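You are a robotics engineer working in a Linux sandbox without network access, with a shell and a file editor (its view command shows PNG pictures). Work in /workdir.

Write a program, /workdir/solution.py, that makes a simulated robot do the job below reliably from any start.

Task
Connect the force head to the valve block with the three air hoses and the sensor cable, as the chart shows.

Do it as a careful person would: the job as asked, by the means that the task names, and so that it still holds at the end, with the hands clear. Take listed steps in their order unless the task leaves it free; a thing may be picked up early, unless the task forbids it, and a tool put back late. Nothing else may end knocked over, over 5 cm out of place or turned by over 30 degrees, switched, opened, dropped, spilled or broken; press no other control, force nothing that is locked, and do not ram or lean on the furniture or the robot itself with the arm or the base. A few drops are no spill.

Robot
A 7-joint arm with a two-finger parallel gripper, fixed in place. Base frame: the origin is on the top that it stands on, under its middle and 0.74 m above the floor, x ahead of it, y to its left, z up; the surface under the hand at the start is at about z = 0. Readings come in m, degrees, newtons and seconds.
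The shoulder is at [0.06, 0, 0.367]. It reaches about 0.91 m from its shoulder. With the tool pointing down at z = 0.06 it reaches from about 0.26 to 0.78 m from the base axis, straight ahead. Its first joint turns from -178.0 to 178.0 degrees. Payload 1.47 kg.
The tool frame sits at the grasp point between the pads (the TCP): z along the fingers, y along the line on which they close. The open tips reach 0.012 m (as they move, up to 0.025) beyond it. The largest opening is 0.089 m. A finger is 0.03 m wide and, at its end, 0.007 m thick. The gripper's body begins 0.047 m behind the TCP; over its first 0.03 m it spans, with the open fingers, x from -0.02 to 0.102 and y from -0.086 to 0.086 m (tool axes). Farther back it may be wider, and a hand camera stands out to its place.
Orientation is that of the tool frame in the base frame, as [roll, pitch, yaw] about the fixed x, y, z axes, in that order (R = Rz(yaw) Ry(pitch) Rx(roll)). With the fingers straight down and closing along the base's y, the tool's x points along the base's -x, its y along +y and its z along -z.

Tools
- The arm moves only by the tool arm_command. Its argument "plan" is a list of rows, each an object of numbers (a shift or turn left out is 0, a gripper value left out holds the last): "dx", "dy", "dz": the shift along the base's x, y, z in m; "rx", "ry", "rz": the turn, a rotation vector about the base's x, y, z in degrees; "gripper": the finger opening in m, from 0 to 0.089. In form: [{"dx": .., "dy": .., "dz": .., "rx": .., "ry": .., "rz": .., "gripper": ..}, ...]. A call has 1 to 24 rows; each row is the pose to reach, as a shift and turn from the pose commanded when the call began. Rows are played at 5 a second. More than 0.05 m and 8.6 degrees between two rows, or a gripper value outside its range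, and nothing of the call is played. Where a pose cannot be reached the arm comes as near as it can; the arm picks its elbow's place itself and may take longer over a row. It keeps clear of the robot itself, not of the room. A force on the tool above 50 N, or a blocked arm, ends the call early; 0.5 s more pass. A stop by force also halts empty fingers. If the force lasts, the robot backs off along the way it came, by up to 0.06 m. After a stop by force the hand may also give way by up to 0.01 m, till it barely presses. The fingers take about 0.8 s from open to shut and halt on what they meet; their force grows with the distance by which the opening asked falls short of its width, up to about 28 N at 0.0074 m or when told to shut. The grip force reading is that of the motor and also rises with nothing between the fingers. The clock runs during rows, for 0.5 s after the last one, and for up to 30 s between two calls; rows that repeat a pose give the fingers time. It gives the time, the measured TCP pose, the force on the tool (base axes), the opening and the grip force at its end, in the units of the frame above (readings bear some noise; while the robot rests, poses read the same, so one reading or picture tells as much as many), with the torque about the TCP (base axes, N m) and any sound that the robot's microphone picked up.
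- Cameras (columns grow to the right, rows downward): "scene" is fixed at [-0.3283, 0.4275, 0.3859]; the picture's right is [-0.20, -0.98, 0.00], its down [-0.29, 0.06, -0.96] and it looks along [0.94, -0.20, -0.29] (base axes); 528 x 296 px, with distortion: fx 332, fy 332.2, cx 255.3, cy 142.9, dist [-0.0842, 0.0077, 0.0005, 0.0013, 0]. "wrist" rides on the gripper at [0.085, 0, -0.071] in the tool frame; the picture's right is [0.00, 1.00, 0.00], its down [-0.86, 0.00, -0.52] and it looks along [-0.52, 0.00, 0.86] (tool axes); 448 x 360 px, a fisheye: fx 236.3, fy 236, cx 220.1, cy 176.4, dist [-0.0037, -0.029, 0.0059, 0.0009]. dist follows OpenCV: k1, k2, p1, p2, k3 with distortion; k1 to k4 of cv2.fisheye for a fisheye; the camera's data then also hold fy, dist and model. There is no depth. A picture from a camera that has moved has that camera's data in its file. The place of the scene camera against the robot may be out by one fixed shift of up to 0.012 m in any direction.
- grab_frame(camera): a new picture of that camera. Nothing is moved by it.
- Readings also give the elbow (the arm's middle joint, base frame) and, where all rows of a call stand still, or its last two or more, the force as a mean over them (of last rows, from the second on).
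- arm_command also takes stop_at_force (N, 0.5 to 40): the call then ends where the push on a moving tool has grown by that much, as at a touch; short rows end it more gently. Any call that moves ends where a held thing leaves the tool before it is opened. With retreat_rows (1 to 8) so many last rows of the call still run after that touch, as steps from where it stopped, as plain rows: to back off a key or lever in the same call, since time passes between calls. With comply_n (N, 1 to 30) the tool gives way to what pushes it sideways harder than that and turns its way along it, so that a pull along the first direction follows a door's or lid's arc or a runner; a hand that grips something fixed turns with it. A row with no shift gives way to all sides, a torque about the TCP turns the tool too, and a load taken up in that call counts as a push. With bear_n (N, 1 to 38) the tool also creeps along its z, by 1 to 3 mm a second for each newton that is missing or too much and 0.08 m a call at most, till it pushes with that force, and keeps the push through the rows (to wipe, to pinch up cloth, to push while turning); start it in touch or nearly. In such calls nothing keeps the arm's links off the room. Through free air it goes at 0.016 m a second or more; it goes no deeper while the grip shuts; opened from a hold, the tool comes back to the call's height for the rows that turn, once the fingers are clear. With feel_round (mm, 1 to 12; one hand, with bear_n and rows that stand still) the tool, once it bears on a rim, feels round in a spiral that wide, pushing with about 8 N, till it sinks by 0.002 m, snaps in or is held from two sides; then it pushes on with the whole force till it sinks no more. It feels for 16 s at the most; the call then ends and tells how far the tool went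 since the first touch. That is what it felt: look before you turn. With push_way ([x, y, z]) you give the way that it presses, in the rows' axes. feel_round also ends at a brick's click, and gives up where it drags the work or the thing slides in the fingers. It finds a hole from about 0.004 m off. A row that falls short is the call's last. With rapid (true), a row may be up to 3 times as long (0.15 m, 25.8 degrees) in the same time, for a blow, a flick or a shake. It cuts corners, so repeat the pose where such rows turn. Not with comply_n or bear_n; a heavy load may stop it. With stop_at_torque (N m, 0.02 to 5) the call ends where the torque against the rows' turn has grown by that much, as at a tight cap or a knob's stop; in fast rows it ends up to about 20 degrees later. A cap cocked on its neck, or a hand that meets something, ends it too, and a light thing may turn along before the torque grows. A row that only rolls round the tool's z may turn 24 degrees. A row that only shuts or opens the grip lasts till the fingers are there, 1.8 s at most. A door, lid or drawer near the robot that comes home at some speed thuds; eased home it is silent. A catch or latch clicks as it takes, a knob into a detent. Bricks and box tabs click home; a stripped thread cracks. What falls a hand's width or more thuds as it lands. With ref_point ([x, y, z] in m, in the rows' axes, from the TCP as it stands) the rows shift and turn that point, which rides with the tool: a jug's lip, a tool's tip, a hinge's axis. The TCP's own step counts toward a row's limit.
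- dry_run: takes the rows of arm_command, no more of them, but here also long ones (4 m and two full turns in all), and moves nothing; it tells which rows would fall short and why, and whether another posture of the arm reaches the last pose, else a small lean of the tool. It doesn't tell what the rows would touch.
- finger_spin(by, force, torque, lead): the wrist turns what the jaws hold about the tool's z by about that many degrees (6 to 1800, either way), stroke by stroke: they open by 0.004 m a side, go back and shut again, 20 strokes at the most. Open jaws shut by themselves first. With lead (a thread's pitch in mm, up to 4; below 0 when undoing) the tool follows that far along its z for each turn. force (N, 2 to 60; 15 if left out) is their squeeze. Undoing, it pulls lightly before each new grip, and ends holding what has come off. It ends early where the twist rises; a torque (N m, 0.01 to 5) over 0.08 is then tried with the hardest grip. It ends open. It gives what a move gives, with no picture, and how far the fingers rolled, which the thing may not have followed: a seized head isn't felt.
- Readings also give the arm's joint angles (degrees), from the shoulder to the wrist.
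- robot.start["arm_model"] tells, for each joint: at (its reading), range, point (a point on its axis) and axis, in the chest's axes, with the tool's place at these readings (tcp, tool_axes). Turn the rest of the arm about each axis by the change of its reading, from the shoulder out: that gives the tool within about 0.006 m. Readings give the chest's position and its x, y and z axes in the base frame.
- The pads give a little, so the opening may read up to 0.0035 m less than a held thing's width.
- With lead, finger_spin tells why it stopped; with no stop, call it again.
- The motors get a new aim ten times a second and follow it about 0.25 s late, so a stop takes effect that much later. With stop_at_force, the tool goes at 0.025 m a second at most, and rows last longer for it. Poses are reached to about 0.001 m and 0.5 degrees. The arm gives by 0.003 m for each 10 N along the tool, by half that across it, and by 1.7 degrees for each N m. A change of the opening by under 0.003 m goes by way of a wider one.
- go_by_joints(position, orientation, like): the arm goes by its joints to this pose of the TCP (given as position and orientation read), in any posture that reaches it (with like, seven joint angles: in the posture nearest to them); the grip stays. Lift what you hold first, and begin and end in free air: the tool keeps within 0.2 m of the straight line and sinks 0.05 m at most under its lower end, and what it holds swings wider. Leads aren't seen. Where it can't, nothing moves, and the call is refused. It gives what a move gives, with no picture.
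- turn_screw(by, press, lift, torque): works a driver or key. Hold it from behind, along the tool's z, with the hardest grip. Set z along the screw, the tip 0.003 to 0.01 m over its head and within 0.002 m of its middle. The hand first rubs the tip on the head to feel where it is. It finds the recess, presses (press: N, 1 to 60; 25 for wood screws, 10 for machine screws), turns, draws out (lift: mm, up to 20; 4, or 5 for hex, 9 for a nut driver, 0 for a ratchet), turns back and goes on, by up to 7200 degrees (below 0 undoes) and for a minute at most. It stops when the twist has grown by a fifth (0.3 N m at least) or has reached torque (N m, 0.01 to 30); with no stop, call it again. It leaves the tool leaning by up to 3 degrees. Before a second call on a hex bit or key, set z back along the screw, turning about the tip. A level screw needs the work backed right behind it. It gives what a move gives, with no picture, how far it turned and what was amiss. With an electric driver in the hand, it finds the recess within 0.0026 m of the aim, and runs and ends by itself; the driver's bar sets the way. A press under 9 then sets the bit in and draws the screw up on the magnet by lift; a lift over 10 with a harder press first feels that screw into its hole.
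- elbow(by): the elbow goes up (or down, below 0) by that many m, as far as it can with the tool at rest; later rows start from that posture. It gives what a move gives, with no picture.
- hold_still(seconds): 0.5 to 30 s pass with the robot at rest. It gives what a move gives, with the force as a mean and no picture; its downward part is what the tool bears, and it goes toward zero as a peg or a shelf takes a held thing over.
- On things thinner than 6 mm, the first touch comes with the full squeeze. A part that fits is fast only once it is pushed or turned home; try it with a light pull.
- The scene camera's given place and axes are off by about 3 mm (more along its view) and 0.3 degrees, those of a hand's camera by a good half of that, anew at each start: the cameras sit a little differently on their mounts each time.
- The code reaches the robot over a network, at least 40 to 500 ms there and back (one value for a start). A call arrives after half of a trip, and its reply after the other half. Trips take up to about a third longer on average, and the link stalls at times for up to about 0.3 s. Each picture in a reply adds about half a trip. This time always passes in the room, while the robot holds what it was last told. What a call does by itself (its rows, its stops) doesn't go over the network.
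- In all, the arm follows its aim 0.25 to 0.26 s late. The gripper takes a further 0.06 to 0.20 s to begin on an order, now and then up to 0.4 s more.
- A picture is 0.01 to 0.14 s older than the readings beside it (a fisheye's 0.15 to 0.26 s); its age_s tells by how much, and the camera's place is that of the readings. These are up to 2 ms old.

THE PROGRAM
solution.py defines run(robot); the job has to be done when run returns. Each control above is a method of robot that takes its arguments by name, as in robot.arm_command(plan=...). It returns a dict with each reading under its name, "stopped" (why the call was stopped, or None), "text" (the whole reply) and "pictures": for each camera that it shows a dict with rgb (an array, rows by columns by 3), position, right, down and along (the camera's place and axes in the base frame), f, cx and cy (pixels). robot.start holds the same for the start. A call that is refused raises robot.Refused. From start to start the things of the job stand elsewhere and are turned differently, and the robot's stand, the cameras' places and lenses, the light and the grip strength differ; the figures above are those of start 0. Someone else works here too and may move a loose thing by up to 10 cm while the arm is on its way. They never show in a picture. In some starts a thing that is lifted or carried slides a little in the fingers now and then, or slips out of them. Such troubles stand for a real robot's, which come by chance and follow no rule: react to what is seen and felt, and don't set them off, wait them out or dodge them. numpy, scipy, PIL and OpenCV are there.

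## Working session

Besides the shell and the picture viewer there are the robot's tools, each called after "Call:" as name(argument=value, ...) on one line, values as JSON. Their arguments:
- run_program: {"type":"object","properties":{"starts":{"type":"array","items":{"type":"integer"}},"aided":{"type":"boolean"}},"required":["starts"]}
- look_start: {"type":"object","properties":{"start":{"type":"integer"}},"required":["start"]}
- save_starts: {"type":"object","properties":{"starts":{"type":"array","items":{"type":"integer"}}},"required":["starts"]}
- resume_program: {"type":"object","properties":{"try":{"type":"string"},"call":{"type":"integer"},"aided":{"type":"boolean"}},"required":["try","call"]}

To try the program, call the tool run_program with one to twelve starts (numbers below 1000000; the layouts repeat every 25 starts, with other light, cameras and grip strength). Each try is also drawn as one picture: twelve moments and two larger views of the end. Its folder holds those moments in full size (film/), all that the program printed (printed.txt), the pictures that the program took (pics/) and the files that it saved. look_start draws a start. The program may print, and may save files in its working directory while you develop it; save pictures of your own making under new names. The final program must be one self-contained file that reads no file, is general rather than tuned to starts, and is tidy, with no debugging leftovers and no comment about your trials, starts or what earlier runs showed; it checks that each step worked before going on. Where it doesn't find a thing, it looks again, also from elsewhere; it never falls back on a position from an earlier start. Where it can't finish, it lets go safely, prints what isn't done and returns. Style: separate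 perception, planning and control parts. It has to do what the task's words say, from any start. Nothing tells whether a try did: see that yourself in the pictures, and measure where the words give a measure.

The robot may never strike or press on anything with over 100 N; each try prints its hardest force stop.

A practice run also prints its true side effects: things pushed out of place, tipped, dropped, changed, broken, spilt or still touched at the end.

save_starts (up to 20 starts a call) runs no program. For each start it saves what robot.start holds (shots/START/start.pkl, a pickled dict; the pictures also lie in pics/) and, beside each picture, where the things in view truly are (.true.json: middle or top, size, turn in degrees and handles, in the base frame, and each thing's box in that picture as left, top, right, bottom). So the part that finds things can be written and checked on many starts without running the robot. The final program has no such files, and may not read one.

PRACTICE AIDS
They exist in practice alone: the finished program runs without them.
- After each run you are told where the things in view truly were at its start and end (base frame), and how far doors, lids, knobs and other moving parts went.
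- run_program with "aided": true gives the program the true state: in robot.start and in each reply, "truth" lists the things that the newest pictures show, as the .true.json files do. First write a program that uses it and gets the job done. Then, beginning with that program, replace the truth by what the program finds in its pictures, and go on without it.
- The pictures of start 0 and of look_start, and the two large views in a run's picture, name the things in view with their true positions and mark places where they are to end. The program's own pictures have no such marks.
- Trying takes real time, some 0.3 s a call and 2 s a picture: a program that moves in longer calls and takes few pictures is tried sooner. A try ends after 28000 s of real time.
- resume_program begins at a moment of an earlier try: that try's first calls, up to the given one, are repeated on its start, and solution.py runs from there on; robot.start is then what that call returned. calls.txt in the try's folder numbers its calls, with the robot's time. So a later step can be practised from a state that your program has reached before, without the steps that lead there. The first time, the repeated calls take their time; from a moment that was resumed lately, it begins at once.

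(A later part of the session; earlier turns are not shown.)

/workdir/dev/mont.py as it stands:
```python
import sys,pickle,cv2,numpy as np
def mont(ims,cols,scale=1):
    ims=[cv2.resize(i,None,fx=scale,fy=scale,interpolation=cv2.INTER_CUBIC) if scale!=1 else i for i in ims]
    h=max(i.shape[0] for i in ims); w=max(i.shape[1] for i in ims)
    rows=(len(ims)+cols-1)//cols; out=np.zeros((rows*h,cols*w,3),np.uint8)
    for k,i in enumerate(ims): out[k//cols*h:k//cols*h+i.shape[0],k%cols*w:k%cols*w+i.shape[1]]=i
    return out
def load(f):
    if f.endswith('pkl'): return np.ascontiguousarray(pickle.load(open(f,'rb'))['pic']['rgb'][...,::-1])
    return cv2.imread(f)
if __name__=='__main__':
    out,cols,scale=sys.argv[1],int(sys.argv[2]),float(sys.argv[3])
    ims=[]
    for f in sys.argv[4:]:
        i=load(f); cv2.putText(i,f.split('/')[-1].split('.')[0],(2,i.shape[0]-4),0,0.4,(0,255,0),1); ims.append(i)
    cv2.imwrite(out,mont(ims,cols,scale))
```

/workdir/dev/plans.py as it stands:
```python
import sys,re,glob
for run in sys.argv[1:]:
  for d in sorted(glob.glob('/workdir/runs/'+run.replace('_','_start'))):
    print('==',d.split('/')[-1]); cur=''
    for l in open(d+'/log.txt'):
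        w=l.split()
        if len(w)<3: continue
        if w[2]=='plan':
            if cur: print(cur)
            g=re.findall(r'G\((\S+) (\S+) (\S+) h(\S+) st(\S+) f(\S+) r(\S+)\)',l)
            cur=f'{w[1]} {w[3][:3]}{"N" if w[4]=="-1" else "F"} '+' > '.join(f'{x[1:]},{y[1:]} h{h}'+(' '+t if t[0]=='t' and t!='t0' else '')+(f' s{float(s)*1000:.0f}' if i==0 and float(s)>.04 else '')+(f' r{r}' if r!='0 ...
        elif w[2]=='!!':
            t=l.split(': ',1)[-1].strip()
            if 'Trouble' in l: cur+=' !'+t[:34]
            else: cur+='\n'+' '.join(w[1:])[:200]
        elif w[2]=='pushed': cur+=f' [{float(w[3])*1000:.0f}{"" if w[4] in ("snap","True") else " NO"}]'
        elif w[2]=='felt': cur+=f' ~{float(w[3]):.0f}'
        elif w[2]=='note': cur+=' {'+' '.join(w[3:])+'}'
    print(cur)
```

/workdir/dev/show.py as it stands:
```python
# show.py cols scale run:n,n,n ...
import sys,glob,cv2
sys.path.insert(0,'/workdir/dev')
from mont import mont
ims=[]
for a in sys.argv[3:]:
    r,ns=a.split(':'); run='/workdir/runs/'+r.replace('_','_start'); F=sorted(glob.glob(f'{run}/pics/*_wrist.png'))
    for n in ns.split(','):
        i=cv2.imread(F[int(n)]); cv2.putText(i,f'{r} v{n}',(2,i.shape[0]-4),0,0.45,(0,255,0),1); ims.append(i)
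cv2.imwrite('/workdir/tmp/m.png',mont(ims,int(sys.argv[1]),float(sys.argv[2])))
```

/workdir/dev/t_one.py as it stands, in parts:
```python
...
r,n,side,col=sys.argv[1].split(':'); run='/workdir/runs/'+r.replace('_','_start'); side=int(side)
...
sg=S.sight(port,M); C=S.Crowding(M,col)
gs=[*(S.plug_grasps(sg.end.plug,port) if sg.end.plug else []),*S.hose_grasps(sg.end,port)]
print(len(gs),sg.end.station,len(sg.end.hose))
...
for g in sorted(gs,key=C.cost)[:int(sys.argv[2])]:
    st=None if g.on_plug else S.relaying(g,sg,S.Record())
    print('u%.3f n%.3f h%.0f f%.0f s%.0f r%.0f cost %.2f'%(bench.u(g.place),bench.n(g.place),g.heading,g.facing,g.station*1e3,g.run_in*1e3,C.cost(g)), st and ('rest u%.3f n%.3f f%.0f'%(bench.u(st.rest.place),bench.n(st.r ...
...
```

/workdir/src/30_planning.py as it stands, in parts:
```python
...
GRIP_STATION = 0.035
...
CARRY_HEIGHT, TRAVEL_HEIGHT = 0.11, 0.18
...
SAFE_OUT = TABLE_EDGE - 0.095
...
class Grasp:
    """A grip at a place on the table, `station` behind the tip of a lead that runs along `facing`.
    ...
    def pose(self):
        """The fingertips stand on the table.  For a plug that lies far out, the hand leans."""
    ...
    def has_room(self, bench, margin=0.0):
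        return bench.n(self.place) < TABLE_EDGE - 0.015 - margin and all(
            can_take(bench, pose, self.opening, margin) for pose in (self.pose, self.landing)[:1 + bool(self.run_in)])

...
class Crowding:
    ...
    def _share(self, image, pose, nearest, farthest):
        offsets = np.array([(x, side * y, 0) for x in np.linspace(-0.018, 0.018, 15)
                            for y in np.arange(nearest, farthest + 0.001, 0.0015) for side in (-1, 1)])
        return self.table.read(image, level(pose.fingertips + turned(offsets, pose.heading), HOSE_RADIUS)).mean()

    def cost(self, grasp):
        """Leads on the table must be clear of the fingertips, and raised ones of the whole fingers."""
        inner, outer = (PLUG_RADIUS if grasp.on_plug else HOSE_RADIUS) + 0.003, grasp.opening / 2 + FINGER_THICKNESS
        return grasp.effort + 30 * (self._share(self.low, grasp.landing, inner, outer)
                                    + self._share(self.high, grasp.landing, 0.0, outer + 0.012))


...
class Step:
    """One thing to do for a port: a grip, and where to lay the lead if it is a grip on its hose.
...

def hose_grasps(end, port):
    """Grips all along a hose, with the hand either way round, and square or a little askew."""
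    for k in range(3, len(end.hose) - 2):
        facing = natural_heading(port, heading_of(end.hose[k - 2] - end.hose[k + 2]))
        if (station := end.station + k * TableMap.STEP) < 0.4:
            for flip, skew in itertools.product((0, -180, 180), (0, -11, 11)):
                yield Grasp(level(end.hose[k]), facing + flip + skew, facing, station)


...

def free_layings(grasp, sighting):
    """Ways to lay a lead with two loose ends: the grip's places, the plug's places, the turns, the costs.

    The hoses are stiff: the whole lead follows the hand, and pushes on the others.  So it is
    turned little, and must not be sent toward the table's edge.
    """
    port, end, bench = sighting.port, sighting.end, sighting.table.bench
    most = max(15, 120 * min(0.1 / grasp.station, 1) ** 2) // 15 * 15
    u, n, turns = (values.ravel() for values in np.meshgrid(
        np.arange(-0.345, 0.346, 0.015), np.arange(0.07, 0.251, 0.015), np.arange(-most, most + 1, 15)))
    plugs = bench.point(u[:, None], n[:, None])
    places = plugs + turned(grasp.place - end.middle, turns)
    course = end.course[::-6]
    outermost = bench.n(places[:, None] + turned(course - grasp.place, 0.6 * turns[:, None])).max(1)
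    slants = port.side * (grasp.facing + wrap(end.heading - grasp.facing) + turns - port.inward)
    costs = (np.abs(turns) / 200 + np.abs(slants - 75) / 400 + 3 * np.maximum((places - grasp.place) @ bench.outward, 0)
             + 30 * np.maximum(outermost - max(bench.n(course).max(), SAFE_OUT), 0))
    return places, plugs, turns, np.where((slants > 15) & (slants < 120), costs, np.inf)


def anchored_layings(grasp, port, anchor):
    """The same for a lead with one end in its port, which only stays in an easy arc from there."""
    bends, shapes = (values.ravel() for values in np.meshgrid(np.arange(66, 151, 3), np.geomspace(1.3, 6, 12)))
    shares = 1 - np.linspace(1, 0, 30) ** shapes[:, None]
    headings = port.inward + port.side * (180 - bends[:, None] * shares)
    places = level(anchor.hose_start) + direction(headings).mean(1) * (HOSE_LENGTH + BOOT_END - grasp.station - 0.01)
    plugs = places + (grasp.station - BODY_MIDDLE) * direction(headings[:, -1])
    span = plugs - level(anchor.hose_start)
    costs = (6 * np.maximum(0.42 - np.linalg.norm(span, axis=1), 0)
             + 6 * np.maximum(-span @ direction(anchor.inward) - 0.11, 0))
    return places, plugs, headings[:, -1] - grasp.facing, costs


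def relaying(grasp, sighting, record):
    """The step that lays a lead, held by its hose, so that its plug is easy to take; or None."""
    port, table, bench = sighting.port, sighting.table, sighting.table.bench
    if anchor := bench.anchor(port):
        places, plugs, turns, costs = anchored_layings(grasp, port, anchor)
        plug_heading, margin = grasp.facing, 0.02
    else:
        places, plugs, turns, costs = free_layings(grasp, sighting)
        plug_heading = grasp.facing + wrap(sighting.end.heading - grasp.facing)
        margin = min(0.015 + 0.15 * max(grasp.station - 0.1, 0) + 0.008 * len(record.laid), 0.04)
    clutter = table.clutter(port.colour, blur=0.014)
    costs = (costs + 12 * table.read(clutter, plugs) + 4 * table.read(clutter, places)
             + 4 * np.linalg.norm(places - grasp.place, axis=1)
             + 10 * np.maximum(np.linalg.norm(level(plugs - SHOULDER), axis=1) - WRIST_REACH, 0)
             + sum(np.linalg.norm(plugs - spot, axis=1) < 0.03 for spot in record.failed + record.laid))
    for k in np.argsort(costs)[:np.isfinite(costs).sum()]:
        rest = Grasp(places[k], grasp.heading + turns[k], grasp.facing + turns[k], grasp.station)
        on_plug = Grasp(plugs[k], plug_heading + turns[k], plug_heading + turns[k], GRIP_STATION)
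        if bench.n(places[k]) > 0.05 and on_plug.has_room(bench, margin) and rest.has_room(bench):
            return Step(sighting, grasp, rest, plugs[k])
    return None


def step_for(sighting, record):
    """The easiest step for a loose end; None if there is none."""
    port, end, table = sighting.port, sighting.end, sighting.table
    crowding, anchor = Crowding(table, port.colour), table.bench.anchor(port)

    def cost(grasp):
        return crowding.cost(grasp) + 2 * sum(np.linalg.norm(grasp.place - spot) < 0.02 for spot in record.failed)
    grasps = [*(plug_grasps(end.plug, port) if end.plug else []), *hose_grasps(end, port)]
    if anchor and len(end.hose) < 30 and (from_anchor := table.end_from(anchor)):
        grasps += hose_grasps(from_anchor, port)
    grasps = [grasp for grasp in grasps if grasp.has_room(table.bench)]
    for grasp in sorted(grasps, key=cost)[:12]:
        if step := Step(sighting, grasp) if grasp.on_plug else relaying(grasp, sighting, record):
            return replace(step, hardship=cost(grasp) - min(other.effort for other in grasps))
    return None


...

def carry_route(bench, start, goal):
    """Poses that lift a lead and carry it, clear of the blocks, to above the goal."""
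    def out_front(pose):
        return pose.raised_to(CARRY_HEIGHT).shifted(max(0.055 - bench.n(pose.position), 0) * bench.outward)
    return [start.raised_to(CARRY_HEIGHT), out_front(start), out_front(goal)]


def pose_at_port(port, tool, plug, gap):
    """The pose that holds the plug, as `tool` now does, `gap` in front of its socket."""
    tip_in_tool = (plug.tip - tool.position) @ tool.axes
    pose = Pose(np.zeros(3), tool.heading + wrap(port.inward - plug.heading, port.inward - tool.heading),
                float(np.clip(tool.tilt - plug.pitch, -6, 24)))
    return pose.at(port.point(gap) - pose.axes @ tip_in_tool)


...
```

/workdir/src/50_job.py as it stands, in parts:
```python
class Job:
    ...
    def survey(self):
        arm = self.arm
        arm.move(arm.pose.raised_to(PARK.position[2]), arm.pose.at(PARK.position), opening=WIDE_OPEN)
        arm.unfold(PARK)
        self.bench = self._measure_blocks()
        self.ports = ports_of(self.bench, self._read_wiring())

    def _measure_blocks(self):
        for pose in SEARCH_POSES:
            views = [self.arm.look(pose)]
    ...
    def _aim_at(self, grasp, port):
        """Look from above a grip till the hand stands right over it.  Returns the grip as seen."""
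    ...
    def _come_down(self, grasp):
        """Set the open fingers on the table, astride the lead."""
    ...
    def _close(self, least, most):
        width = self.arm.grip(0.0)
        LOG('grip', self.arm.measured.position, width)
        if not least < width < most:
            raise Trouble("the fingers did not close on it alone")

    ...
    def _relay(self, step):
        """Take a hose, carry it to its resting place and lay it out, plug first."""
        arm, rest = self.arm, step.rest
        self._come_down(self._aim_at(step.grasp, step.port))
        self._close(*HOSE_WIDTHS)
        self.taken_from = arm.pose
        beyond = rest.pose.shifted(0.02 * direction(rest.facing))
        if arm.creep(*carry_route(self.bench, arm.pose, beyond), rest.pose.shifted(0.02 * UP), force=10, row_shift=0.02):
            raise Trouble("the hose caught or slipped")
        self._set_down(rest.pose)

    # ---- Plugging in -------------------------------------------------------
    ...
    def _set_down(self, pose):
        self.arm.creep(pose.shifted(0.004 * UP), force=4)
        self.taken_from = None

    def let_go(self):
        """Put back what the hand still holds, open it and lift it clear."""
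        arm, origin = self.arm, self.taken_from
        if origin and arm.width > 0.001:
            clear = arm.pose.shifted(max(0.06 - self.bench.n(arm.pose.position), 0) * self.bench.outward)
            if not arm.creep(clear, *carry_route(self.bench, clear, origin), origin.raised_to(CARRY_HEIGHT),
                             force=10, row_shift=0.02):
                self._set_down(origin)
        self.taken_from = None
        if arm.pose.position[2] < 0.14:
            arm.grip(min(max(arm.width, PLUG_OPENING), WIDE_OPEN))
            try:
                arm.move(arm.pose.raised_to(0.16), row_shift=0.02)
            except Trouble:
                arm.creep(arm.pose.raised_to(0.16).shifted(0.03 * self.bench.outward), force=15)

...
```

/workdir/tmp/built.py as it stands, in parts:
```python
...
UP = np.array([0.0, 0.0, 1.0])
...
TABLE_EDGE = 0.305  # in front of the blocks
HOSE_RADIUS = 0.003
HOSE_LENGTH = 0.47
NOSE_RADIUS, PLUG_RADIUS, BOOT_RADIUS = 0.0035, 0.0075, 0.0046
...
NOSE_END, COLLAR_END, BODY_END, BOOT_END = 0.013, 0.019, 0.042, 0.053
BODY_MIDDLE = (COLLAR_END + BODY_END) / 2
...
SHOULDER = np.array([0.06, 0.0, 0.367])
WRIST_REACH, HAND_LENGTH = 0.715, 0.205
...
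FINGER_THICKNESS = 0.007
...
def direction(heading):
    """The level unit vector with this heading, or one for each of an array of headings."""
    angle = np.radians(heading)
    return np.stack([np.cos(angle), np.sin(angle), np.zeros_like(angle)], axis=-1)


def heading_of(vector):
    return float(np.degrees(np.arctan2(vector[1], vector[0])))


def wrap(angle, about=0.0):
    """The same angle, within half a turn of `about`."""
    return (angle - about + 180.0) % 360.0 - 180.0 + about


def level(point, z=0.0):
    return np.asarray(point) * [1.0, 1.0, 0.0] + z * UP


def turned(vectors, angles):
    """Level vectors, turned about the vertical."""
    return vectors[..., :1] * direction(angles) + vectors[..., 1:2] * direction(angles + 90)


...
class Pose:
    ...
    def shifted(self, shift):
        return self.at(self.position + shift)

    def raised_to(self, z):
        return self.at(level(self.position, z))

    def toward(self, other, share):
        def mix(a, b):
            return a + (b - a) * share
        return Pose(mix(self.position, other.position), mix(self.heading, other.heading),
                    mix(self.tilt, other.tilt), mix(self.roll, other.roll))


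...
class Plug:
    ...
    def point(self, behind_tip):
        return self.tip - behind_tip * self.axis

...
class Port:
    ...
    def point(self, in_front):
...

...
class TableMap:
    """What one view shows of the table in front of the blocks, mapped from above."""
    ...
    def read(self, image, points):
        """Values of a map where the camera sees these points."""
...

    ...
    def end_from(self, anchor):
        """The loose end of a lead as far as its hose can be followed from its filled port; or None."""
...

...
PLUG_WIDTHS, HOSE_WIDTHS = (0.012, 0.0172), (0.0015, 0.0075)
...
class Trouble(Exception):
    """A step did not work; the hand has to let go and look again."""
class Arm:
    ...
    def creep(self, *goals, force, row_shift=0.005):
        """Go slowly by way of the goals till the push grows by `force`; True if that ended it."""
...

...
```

View /workdir/tmp/m.png

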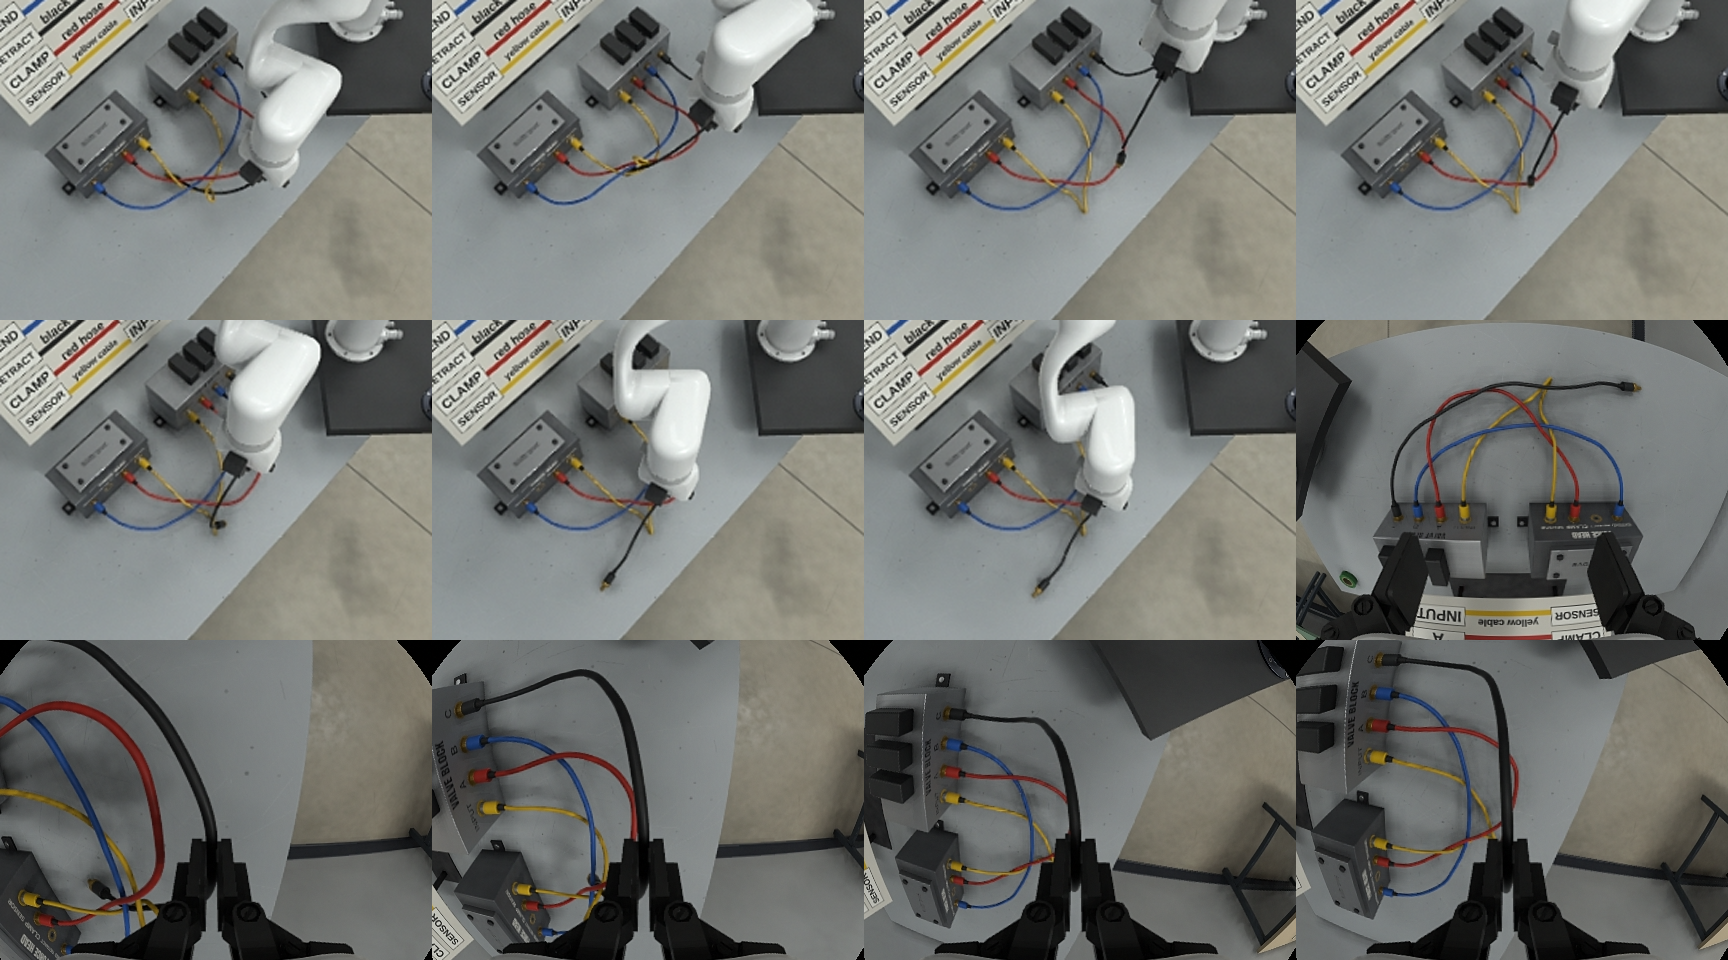

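```bash
cd /workdir; python - <<'E'
f='src/30_planning.py'
s=open(f).read()
a=s.index('def relaying('); b=s.index('def step_for(')
s=s[:a]+'''def relaying(grasp, sighting, record, ready):
    """The step that lays a lead, held by its hose, in the open; or None.

    With `ready`, the hand must then be able to take its plug.
    """
    port, table, bench = sighting.port, sighting.table, sighting.table.bench
    if anchor := bench.anchor(port):
        places, plugs, turns, costs = anchored_layings(grasp, port, anchor)
        plug_heading, margin = grasp.facing, 0.02
    else:
        places, plugs, turns, costs = free_layings(grasp, sighting)
        plug_heading = grasp.facing + wrap(sighting.end.heading - grasp.facing)
        margin = min(0.015 + 0.15 * max(grasp.station - 0.1, 0) + 0.008 * len(record.laid), 0.04)
    clutter = table.clutter(port.colour, blur=0.014)
    costs = (costs + 12 * table.read(clutter, plugs) + 4 * table.read(clutter, places)
             + 4 * np.linalg.norm(places - grasp.place, axis=1)
             + 10 * np.maximum(np.linalg.norm(level(plugs - SHOULDER), axis=1) - WRIST_REACH, 0)
             + sum(np.linalg.norm(plugs - spot, axis=1) < 0.03 for spot in record.failed + record.laid))
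    in_the_open = (np.minimum(bench.n(places), bench.n(plugs)) > 0.06) & (bench.n(plugs) < TABLE_EDGE - 0.035)
    for k in sorted(np.flatnonzero(in_the_open & np.isfinite(costs)), key=costs.__getitem__):
        rest = Grasp(places[k], grasp.heading + turns[k], grasp.facing + turns[k], grasp.station)
        on_plug = Grasp(plugs[k], plug_heading + turns[k], plug_heading + turns[k], GRIP_STATION)
        if (on_plug.has_room(bench, margin) if ready else bench.n(plugs[k]) > 0.15) and rest.has_room(bench):
            return Step(sighting, grasp, rest, plugs[k])
    return None


'''+s[b:]
s=s.replace('''    for grasp in sorted(grasps, key=cost)[:12]:
        if step := Step(sighting, grasp) if grasp.on_plug else relaying(grasp, sighting, record):
''','''    for ready, grasp in itertools.product((True, False), sorted(grasps, key=cost)[:12]):
        if step := Step(sighting, grasp) if grasp.on_plug else relaying(grasp, sighting, record, ready):
''')
s=s.replace("most = max(15, 120 *","most = max(30, 120 *").replace("0.6 * turns[:, None]","0.8 * turns[:, None]")
s=s.replace('''def pose_at_port(''','''def relay_route(bench, start, step):
    """Poses that draw a held hose up and back, out from under the other leads, and lay it on top of them."""
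    station, rest, anchor = step.grasp.station, step.rest, bench.anchor(step.port)
    height = np.clip(0.03 + station, CARRY_HEIGHT, 0.3)
    top = start.shifted(-0.5 * station * direction(step.grasp.facing)).raised_to(height)
    beyond = rest.pose.shifted((0.01 + 0.15 * station) * direction(rest.facing)).raised_to(height)
    corners = [start.raised_to(CARRY_HEIGHT), out_front(bench, top), out_front(bench, beyond),
               rest.pose.raised_to(CARRY_HEIGHT * 0.7)]
    route = [first.toward(second, share) for first, second in zip(corners, corners[1:]) for share in (0.25, 0.5, 0.75, 1)]
    if anchor:
        route = [on_leash(pose, anchor.hose_start, 0.93 * (HOSE_LENGTH + BOOT_END - station - 0.01)) for pose in route]
    return [corners[0], *route, rest.pose.shifted(0.02 * UP)]


def on_leash(pose, post, length):
    """The pose, drawn in so that its fingertips are within this length of the post."""
    offset = pose.fingertips - post
    rise = min(offset[2], 0.8 * length)
    share = min(np.sqrt(length ** 2 - rise ** 2) / np.linalg.norm(level(offset)), 1)
    return pose.shifted(level(share * offset, rise) - offset)


def pose_at_port(''')
s=s.replace('''def carry_route(bench, start, goal):
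    """Poses that lift a lead and carry it, clear of the blocks, to above the goal."""
    def out_front(pose):
        return pose.raised_to(CARRY_HEIGHT).shifted(max(0.055 - bench.n(pose.position), 0) * bench.outward)
    return [start.raised_to(CARRY_HEIGHT), out_front(start), out_front(goal)]
''','''def out_front(bench, pose):
    return pose.shifted(max(0.055 - bench.n(pose.position), 0) * bench.outward)


def carry_route(bench, start, goal):
    """Poses that lift a lead and carry it, clear of the blocks, to above the goal."""
    start, goal = start.raised_to(CARRY_HEIGHT), goal.raised_to(CARRY_HEIGHT)
    return [start, out_front(bench, start), out_front(bench, goal)]
''')
open(f,'w').write(s)
f='src/50_job.py'
s=open(f).read()
s=s.replace('''        arm, rest = self.arm, step.rest
        self._come_down(self._aim_at(step.grasp, step.port))
        self._close(*HOSE_WIDTHS)
        self.taken_from = arm.pose
        beyond = rest.pose.shifted(0.02 * direction(rest.facing))
        if arm.creep(*carry_route(self.bench, arm.pose, beyond), rest.pose.shifted(0.02 * UP), force=10, row_shift=0.02):
            raise Trouble("the hose caught or slipped")
        self._set_down(rest.pose)
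''','''        arm = self.arm
        self._come_down(self._aim_at(step.grasp, step.port))
        self._close(*HOSE_WIDTHS)
        self.taken_from = arm.pose
        if arm.creep(*relay_route(self.bench, arm.pose, step), force=10, row_shift=0.02):
            raise Trouble("the hose caught or slipped")
        self._set_down(step.rest.pose)
''')
s=s.replace("            clear = arm.pose.shifted(max(0.06 - self.bench.n(arm.pose.position), 0) * self.bench.outward)\n","            clear = out_front(self.bench, arm.pose)\n")
open(f,'w').write(s)
E
sed -i 's/S.relaying(g,sg,S.Record())/S.relaying(g,sg,S.Record(),True)/' dev/t_one.py; sh dev/mk.sh; V=1 python dev/t_step.py 3 1.25 017_208:50:1 017_208:56:1 017_210:32:-1 017_210:38:-1 017_215:16:-1 017_215:37:-1
```

```text
   option black 1.66 2.45 [] P(0.47 0.32 h-26) G(0.282 0.337 t0 h44 s237 r0) G(0.344 0.323 t0 h39 s237 r0)
017_208:50:1 -> ('black', 'G(0.282 0.337 t0 h44 s237 r0)', 'G(0.344 0.323 t0 h39 s237 r0)', np.float64(2.45)) 1.7 1.0
   option black 1.66 2.30 [] None G(0.262 0.203 t0 h-95 s395 r0) G(0.310 0.192 t0 h-129 s395 r0)
017_208:56:1 -> ('black', 'G(0.262 0.203 t0 h-95 s395 r0)', 'G(0.310 0.192 t0 h-129 s395 r0)', np.float64(2.3)) 3.0 1.5
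   option black 0.20 0.00 [] P(0.16 0.11 h-176) G(0.472 0.141 t0 h-176 s341 r0) G(0.555 0.186 t0 h-191 s341 r0)
017_210:32:-1 -> ('black', 'G(0.472 0.141 t0 h-176 s341 r0)', 'G(0.555 0.186 t0 h-191 s341 r0)', np.float64(0.0)) 2.0 0.3
   option black 1.70 6.59 [] P(0.35 0.15 h-118) G(0.614 0.294 t0 h-209 s397 r0) G(0.561 0.243 t0 h-239 s397 r0)
017_210:38:-1 -> ('black', 'G(0.614 0.294 t0 h-209 s397 r0)', 'G(0.561 0.243 t0 h-239 s397 r0)', np.float64(6.59)) 3.3 0.6
   option yellow 2.62 2.04 [1.05 0.00] P(0.33 0.25 h-164) G(0.471 0.275 t0 h-173 s173 r0) G(0.496 0.284 t0 h-188 s173 r0)
   option blue 1.67 0.77 [0.45 0.30] P(0.33 0.17 h-152) G(0.496 0.248 t0 h-159 s221 r0) G(0.439 0.208 t0 h-189 s221 r0)
   option black 1.85 0.45 [0.00 1.20] P(0.32 0.23 h179) G(0.322 0.230 t0 h-181 s35 r50) None
017_215:16:-1 -> ('blue', 'G(0.496 0.248 t0 h-159 s221 r0)', 'G(0.439 0.208 t0 h-189 s221 r0)', np.float64(0.77)) 1.6 2.2
   option blue 1.66 2.11 [] P(0.27 0.20 h-159) G(0.588 0.281 t0 h-177 s357 r0) G(0.588 0.275 t0 h-192 s357 r0)
017_215:37:-1 -> ('blue', 'G(0.588 0.281 t0 h-177 s357 r0)', 'G(0.588 0.275 t0 h-192 s357 r0)', np.float64(2.11)) 2.3 0.8
```

View /workdir/tmp/m.png

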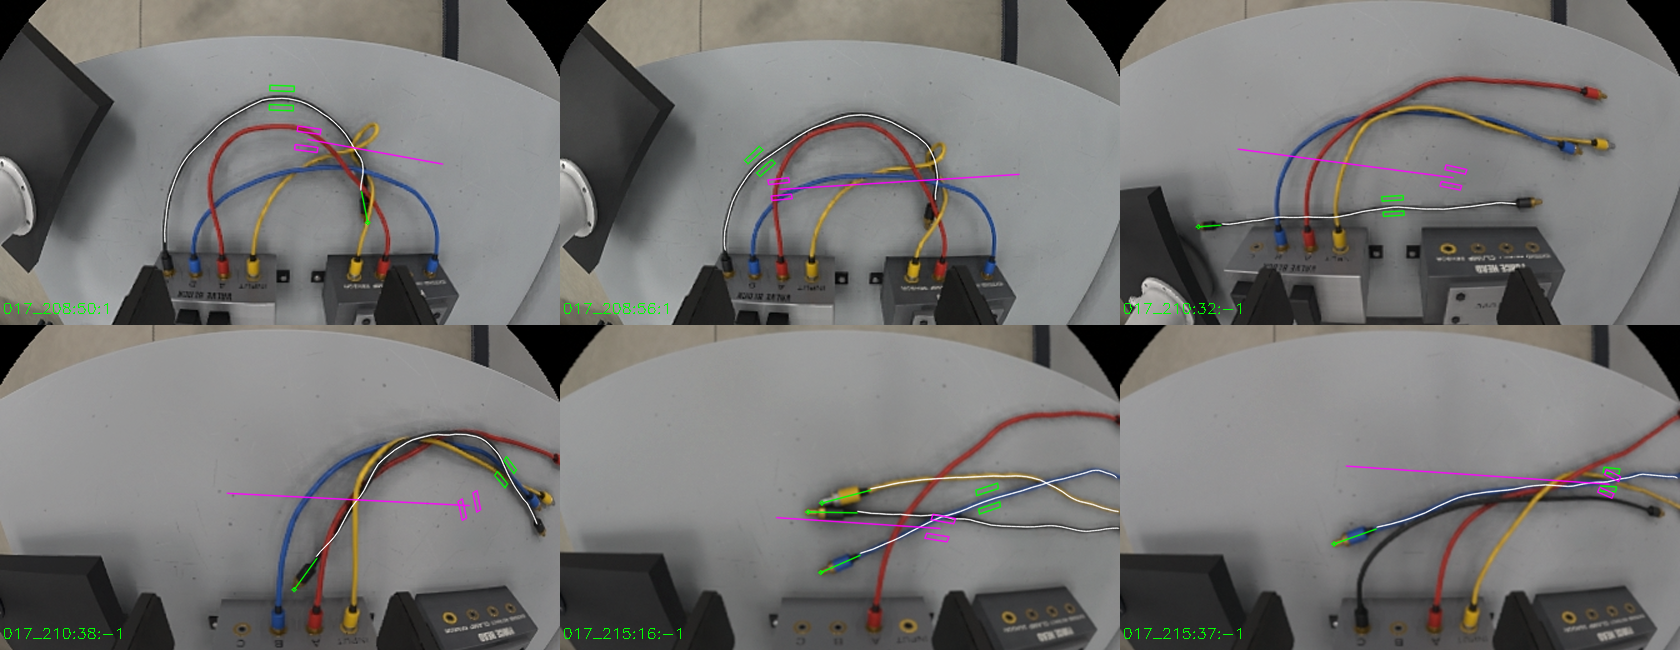

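```bash
cd /workdir; python - <<'E'
f='src/30_planning.py'
s=open(f).read()
s=s.replace('''        """Leads on the table must be clear of the fingertips, and raised ones of the whole fingers."""
        inner, outer = (PLUG_RADIUS if grasp.on_plug else HOSE_RADIUS) + 0.003, grasp.opening / 2 + FINGER_THICKNESS
        return grasp.effort + 30 * (self._share(self.low, grasp.landing, inner, outer)
                                    + self._share(self.high, grasp.landing, 0.0, outer + 0.012))
''','''        """No lead may be under the fingertips, and no raised one between them or close beside them."""
        inner, outer = (PLUG_RADIUS if grasp.on_plug else HOSE_RADIUS) + 0.003, grasp.opening / 2 + FINGER_THICKNESS
        return (grasp.effort + 30 * self._share(self.low, grasp.landing, inner, outer)
                + 15 * self._share(self.high, grasp.landing, 0.0, outer)
                + 3 * self._share(self.high, grasp.landing, outer, outer + 0.015))
''')
s=s.replace('''def hose_grasps(end, port):
    """Grips all along a hose, with the hand either way round, and square or a little askew."""
''','''def hose_grasps(end, port, farthest):
    """Grips all along a hose, with the hand either way round, and square or a little askew."""
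''').replace("k * TableMap.STEP) < 0.4:","k * TableMap.STEP) < farthest:")
s=s.replace('''*hose_grasps(end, port)]
    if anchor and len(end.hose) < 30 and (from_anchor := table.end_from(anchor)):
        grasps += hose_grasps(from_anchor, port)
''','''*hose_grasps(end, port, 0.3 if anchor else 0.38)]
    if anchor and len(end.hose) < 30 and (from_anchor := table.end_from(anchor)):
        grasps += hose_grasps(from_anchor, port, 0.3)
''')
a=s.index('def free_layings('); b=s.index('def anchored_layings(')
s=s[:a]+'''def free_layings(grasp, sighting, bend):
    """Ways to lay a lead with two loose ends: the grip's places, the plug's places, the turns, the costs.

    The hoses are stiff: the whole lead follows the hand, and pushes on the others.  So it is
    turned little, and must not be sent toward the table's edge.
    """
    port, bench = sighting.port, sighting.table.bench
    most = max(30, 120 * min(0.1 / grasp.station, 1) ** 2) // 15 * 15
    u, n, turns = (values.ravel() for values in np.meshgrid(
        np.arange(-0.345, 0.346, 0.015), np.arange(0.07, 0.251, 0.015), np.arange(-most, most + 1, 15)))
    plugs = bench.point(u[:, None], n[:, None])
    places = plugs - (grasp.station - BODY_MIDDLE) * direction(grasp.facing + bend + turns)
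    course = sighting.end.course[::-6]
    outermost = bench.n(places[:, None] + turned(course - grasp.place, 0.8 * turns[:, None])).max(1)
    slants = port.side * (grasp.facing + bend + turns - port.inward)
    costs = (np.abs(turns) / 200 + np.abs(slants - 75) / 400 + 3 * np.maximum((places - grasp.place) @ bench.outward, 0)
             + 30 * np.maximum(outermost - max(bench.n(course).max(), SAFE_OUT), 0))
    return places, plugs, turns, np.where((slants > 15) & (slants < 120), costs, np.inf)


'''+s[b:]
s=s.replace('''        places, plugs, turns, costs = free_layings(grasp, sighting)
        plug_heading = grasp.facing + wrap(sighting.end.heading - grasp.facing)
''','''        bend = np.clip(wrap(heading_of(sighting.end.middle - grasp.place) - grasp.facing), -10, 10)
        places, plugs, turns, costs = free_layings(grasp, sighting, bend)
        plug_heading = grasp.facing + 1.5 * bend
''')
open(f,'w').write(s)
E
sed -i 's/S.hose_grasps(sg.end,port)/S.hose_grasps(sg.end,port,0.38)/' dev/t_one.py; sh dev/mk.sh; V=1 python dev/t_step.py 3 1.25 017_208:50:1 017_208:56:1 017_210:32:-1 017_210:38:-1 017_215:16:-1 017_215:37:-1 | grep -v option; python dev/res.py 017_215:37
```

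```text
017_208:50:1 -> ('black', 'G(0.288 0.342 t0 h40 s229 r0)', 'G(0.346 0.330 t0 h39 s229 r0)', np.float64(2.55)) 1.4 0.9
017_208:56:1 -> ('black', 'G(0.368 0.375 t0 h8 s179 r0)', 'G(0.361 0.374 t0 h31 s179 r0)', np.float64(2.16)) 1.7 0.9
017_210:32:-1 -> ('black', 'G(0.472 0.141 t0 h-176 s341 r0)', 'G(0.556 0.185 t0 h-191 s341 r0)', np.float64(0.0)) 1.5 0.3
017_210:38:-1 -> ('black', 'G(0.529 0.332 t0 h-165 s301 r0)', 'G(0.505 0.278 t0 h-180 s301 r0)', np.float64(6.86)) 3.0 0.5
017_215:16:-1 -> ('blue', 'G(0.496 0.248 t0 h-159 s221 r0)', 'G(0.440 0.208 t0 h-189 s221 r0)', np.float64(0.77)) 1.6 2.0
017_215:37:-1 -> ('blue', 'G(0.588 0.281 t0 h-177 s357 r0)', 'G(0.591 0.275 t0 h-192 s357 r0)', np.float64(2.11)) 2.0 0.8
resume at call 165 166 320.3 s grab_frame
```

Call:
resume_program(try="017_start215", call=165)

```text
start 215: the program ran to its end; ended at 817 s after 241 calls; force stops 0; side effects: none; picture: runs/019_start215/film.png
truly, at the start (base frame, m): red air hose middle [0.404, 0.309, 0.004]; red coupling middle [0.654, 0.37, 0.007], turned 102.0 degrees; red coupling middle [0.153, 0.248, 0.007], turned 101.0 degrees; blue air hose middle [0.556, 0.263, 0.007]; blue coupling middle [0.806, 0.311, 0.007], turned 79.0 degrees; blue coupling middle [0.32, 0.162, 0.008], turned -151.0 degrees; yellow sensor cable middle [0.58, 0.265, 0.003]; yellow connector middle [0.836, 0.251, 0.007], turned 87.0 degrees; yellow connector middle [0.325, 0.248, 0.007], turned 103.0 degrees; black air hose middle [0.567, 0.219, 0.004]; black coupling middle [0.825, 0.223, 0.007], turned 88.0 degrees; black coupling middle [0.31, 0.23, 0.007], turned 80.0 degrees
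truly, at the end (base frame, m): red air hose middle [0.475, 0.241, 0.028]; red coupling middle [0.589, 0.117, 0.055], turned 180.0 degrees; red coupling middle [0.361, 0.117, 0.055], turned 84.0 degrees; blue air hose middle [0.499, 0.204, 0.041]; blue coupling middle [0.673, 0.117, 0.055], turned -115.0 degrees; blue coupling middle [0.32, 0.117, 0.055], turned 139.0 degrees; yellow sensor cable middle [0.468, 0.248, 0.029]; yellow connector middle [0.547, 0.117, 0.055], turned 180.0 degrees; yellow connector middle [0.403, 0.117, 0.055], turned 143.0 degrees; black air hose middle [0.443, 0.211, 0.04]; black coupling middle [0.63, 0.117, 0.055], turned 2.0 degrees; black coupling middle [0.277, 0.117, 0.055], turned -1.0 degrees
Trouble with the blue lead's plug on the near block: the hose caught or slipped.
Trouble with the black lead's plug on the far block: the fingers came down on something.
Trouble with the black lead's plug on the far block: the fingers came down on something.
Trouble with the black lead's plug on the far block: the fingers came down on something.
Done: all four leads are connected as the chart shows.
```

```bash
cd /workdir; python dev/plans.py '019_*'; grep -E "plan|down|seen|!!" runs/019_start215/log.txt | cut -c1-120 | sed -n '1,60p' | grep -B3 '!!' | grep -v "^--"; python dev/drift.py 019_215 320 385 | cut -c1-200 | grep -E "F10"
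```

```text
== 019_start215
v1 bluN .588,.281 h-177 s357 > .594,.221 h-207 !the hose caught or slipped.
v3 bluN .493,.204 h-56 r20 ~5 [5 NO] ~5 [6 NO] ~6 [6 NO] ~6 [7 NO] ~8 [10 NO]
v10 bluN .318,.182 h-92 s77 > .255,.251 h-137
v12 bluN .225,.228 h-130 ~11 [16]
v16 redF .659,.379 h21 s101 > .691,.225 h-24
v19 redF .752,.197 h-26 t7 ~14 [15 NO] {reseat 0.0063 snap}
v25 yelF .625,.308 h-30 ~10 [15]
v29 blaF .486,.262 h5 s197 > .548,.219 h5 !the fingers came down on something
v33 blaF .461,.266 h-7 s221 > .492,.264 h-18 !the fingers came down on something
v36 blaF .643,.238 h-11 r-8 !the fingers came down on something
v38 bluF .699,.250 h2 ~11 [15]
v42 blaF .648,.225 h3 r60 ~10 [14]
v47 !! Done: all four leads are connected as the chart shows.
t323 v1 plan blue -1 G(0.588 0.281 t0 h-177 st0.357 f-166 r0) G(0.594 0.221 t0 h-207 st0.357 f-196 r0)
t329 v2 seen G(0.583 0.283 t0 h-178 st0.362 f-166 r0) 3.96 [40.60 38.30 -15.20 94.70 12.60 48.90 17.00]
t336 v2 down 0.20 0.0000 [-0.20 -0.60 0.60]
t367 v2 !! Trouble with the blue lead's plug on the near block: the hose caught or slipped.
t671 v31 seen G(0.471 0.269 t0 h5 st0.207 f-7 r0) 8.88 [16.90 21.90 16.20 121.20 -8.90 38.40 -117.30]
t675 v32 seen G(0.470 0.273 t0 h-10 st0.207 f-10 r0) 9.88 [11.60 21.30 21.80 122.80 -12.20 38.40 -143.60]
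t680 v32 down 6.20 0.0000 [-0.80 -0.10 1.30]
t680 v32 !! Trouble with the black lead's plug on the far block: the fingers came down on something.
t694 v34 seen G(0.457 0.274 t0 h5 st0.226 f-7 r0) 9.98 [12.60 18.90 20.70 126.00 -10.90 36.60 -131.70]
t698 v35 seen G(0.452 0.276 t0 h6 st0.231 f-6 r0) 10.20 [11.40 19.60 23.10 125.50 -12.40 36.90 -141.50]
t704 v35 down 6.20 0.0000 [-1.60 -0.50 1.20]
t704 v35 !! Trouble with the black lead's plug on the far block: the fingers came down on something.
t711 v36 plan black 1 G(0.643 0.238 t0 h-11 st0.035 f-11 r-8) None
t718 v37 seen G(0.645 0.238 t0 h-12 st0.035 f-12 r-8) 4.39 [8.40 44.00 18.20 85.30 -15.80 53.30 -137.20]
t723 v37 down 5.80 0.0000 [-0.70 0.50 1.30]
t723 v37 !! Trouble with the black lead's plug on the far block: the fingers came down on something.
t768 v42 plan black 1 G(0.648 0.225 t0 h3 st0.035 f3 r60) None
t774 v43 seen G(0.649 0.225 t0 h3 st0.035 f3 r20) 0.33 [7.30 44.20 18.10 85.30 -15.90 53.20 -152.80]
t781 v43 down 0.10 0.0000 [0.70 0.0000 -0.10]
t817 v47 !! Done: all four leads are connected as the chart shows.
  349 0.714 0.310 0.300 h-183 None {F10}                   d(-13.1   3.0 -59.2) dh  4.6 r  0.2 t -0.1 f[0.8, -0.2, -0.3] w0.0051 out of reach, approached as far as the arm can: row 17 (row 17: the arm
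  366 0.588 0.222 0.096 h-207 None {F10}                   d(-13.1   2.6 -59.6) dh  5.3 r  0.0 t  0.1 f[0.2, 0.4, 0.7] w0.0051 
  367 0.594 0.221 0.045 h-207 None {F10}                   d(-17.2   3.6 -14.4) dh  5.3 r -0.1 t  0.1 f[-0.8, -0.3, 2.2] w0.0051 stopped in row 1: FORCE/line
  374 0.583 0.283 0.110 h-178 None {F10}                   d(-17.4   5.0 -14.2) dh  0.1 r  0.1 t -0.1 f[0.3, -0.1, 0.7] w0.0051 
```

```bash
cd /workdir; grep -h "out of reach" runs/019_start215/replies.txt | cut -c1-900; grep -h -E "out of reach|fall short|commanded pose" runs/01[5-7]*/replies.txt | sed -E 's/[0-9.]+/N/g' | sort | uniq -c | sort -rn | cut -c1-420 | head -12; grep -E "v[4-9] |v2[0-3] " runs/019_start215/log.txt | grep -E "astride|held|grip|felt|pushed|sits" | cut -c1-140; python dev/show.py 4 0.95 019_215:3,5,6,7,10,21,22,29
```

```text
out of reach, approached as far as the arm can: row 17 (row 17: the arm is stretched; short by 0.017 m and 0.0 degrees)
    379 stopped in row N: the force on the tool changed by as much as was asked; the commanded pose now lies on the row's line, as far along as the tool got
      6 stopped in row N: the force on the tool passed its limit at N N (the readings are from after the stop); the commanded pose is now the measured one
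      4 stopped in row N: the held thing left the tool; the commanded pose is now the measured one
t403 v5 astride 2.44 -15 0.50
t406 v5 grip [0.49 0.20 0.0263] 0.0157
t411 v6 held [-0.31 -0.21 0.35] 0 -0.0223 0.52 0.0157 [60.70 14.20 -21.90 153.20 -15.00 23.80 -36.70]
t415 v6 felt 4.55 [0.32 -4.55 0.0999]
t417 v6 pushed 0.0048 False [1.16 -4.79 -0.14] 12.80
t421 v6 felt 4.92 [1.83 -4.92 -0.97]
t423 v6 pushed 0.0057 False [2.40 -5.65 -0.40] 13.00
t427 v6 felt 5.98 [2.33 -5.98 5.97]
t429 v6 pushed 0.0062 False [2.88 -6.22 6.33] 12.90
t433 v6 felt 6.48 [0.53 -6.48 4.07]
t435 v6 pushed 0.0067 False [1.51 -6.72 4.33] 12.90
t438 v6 felt 8.25 [1.23 -8.25 8.50]
t441 v6 pushed 0.0096 False [1.33 -9.61 8.34] 13.20
t445 v7 sits blue -1 -0.47 -3.93 1.06 [0.44 0.0187 0.59]
t447 v8 sits blue -1 -0.44 6.76 -2.49 [0.37 0.0078 0.72]
t450 v9 sits blue -1 -0.58 -3.50 0.13 [0.47 0.0135 0.50]
t585 v21 astride 4.60 0 0.27
t588 v21 grip [0.76 0.20 0.0271] 0.0161
t592 v22 held [0.45 -0.0450 -0.10] 0 -0.0458 0.34 0.0161 [28.30 40.60 -9.70 104.50 -1.00 38.10 -68.60]
t598 v22 felt 13.76 [0.13 -13.76 1.03]
t601 v22 pushed 0.0148 False [0.36 -14.81 0.74] 5.80
t606 v23 sits red 1 0.52 6.28 -0.12 [0.71 0.81 0.57]
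```

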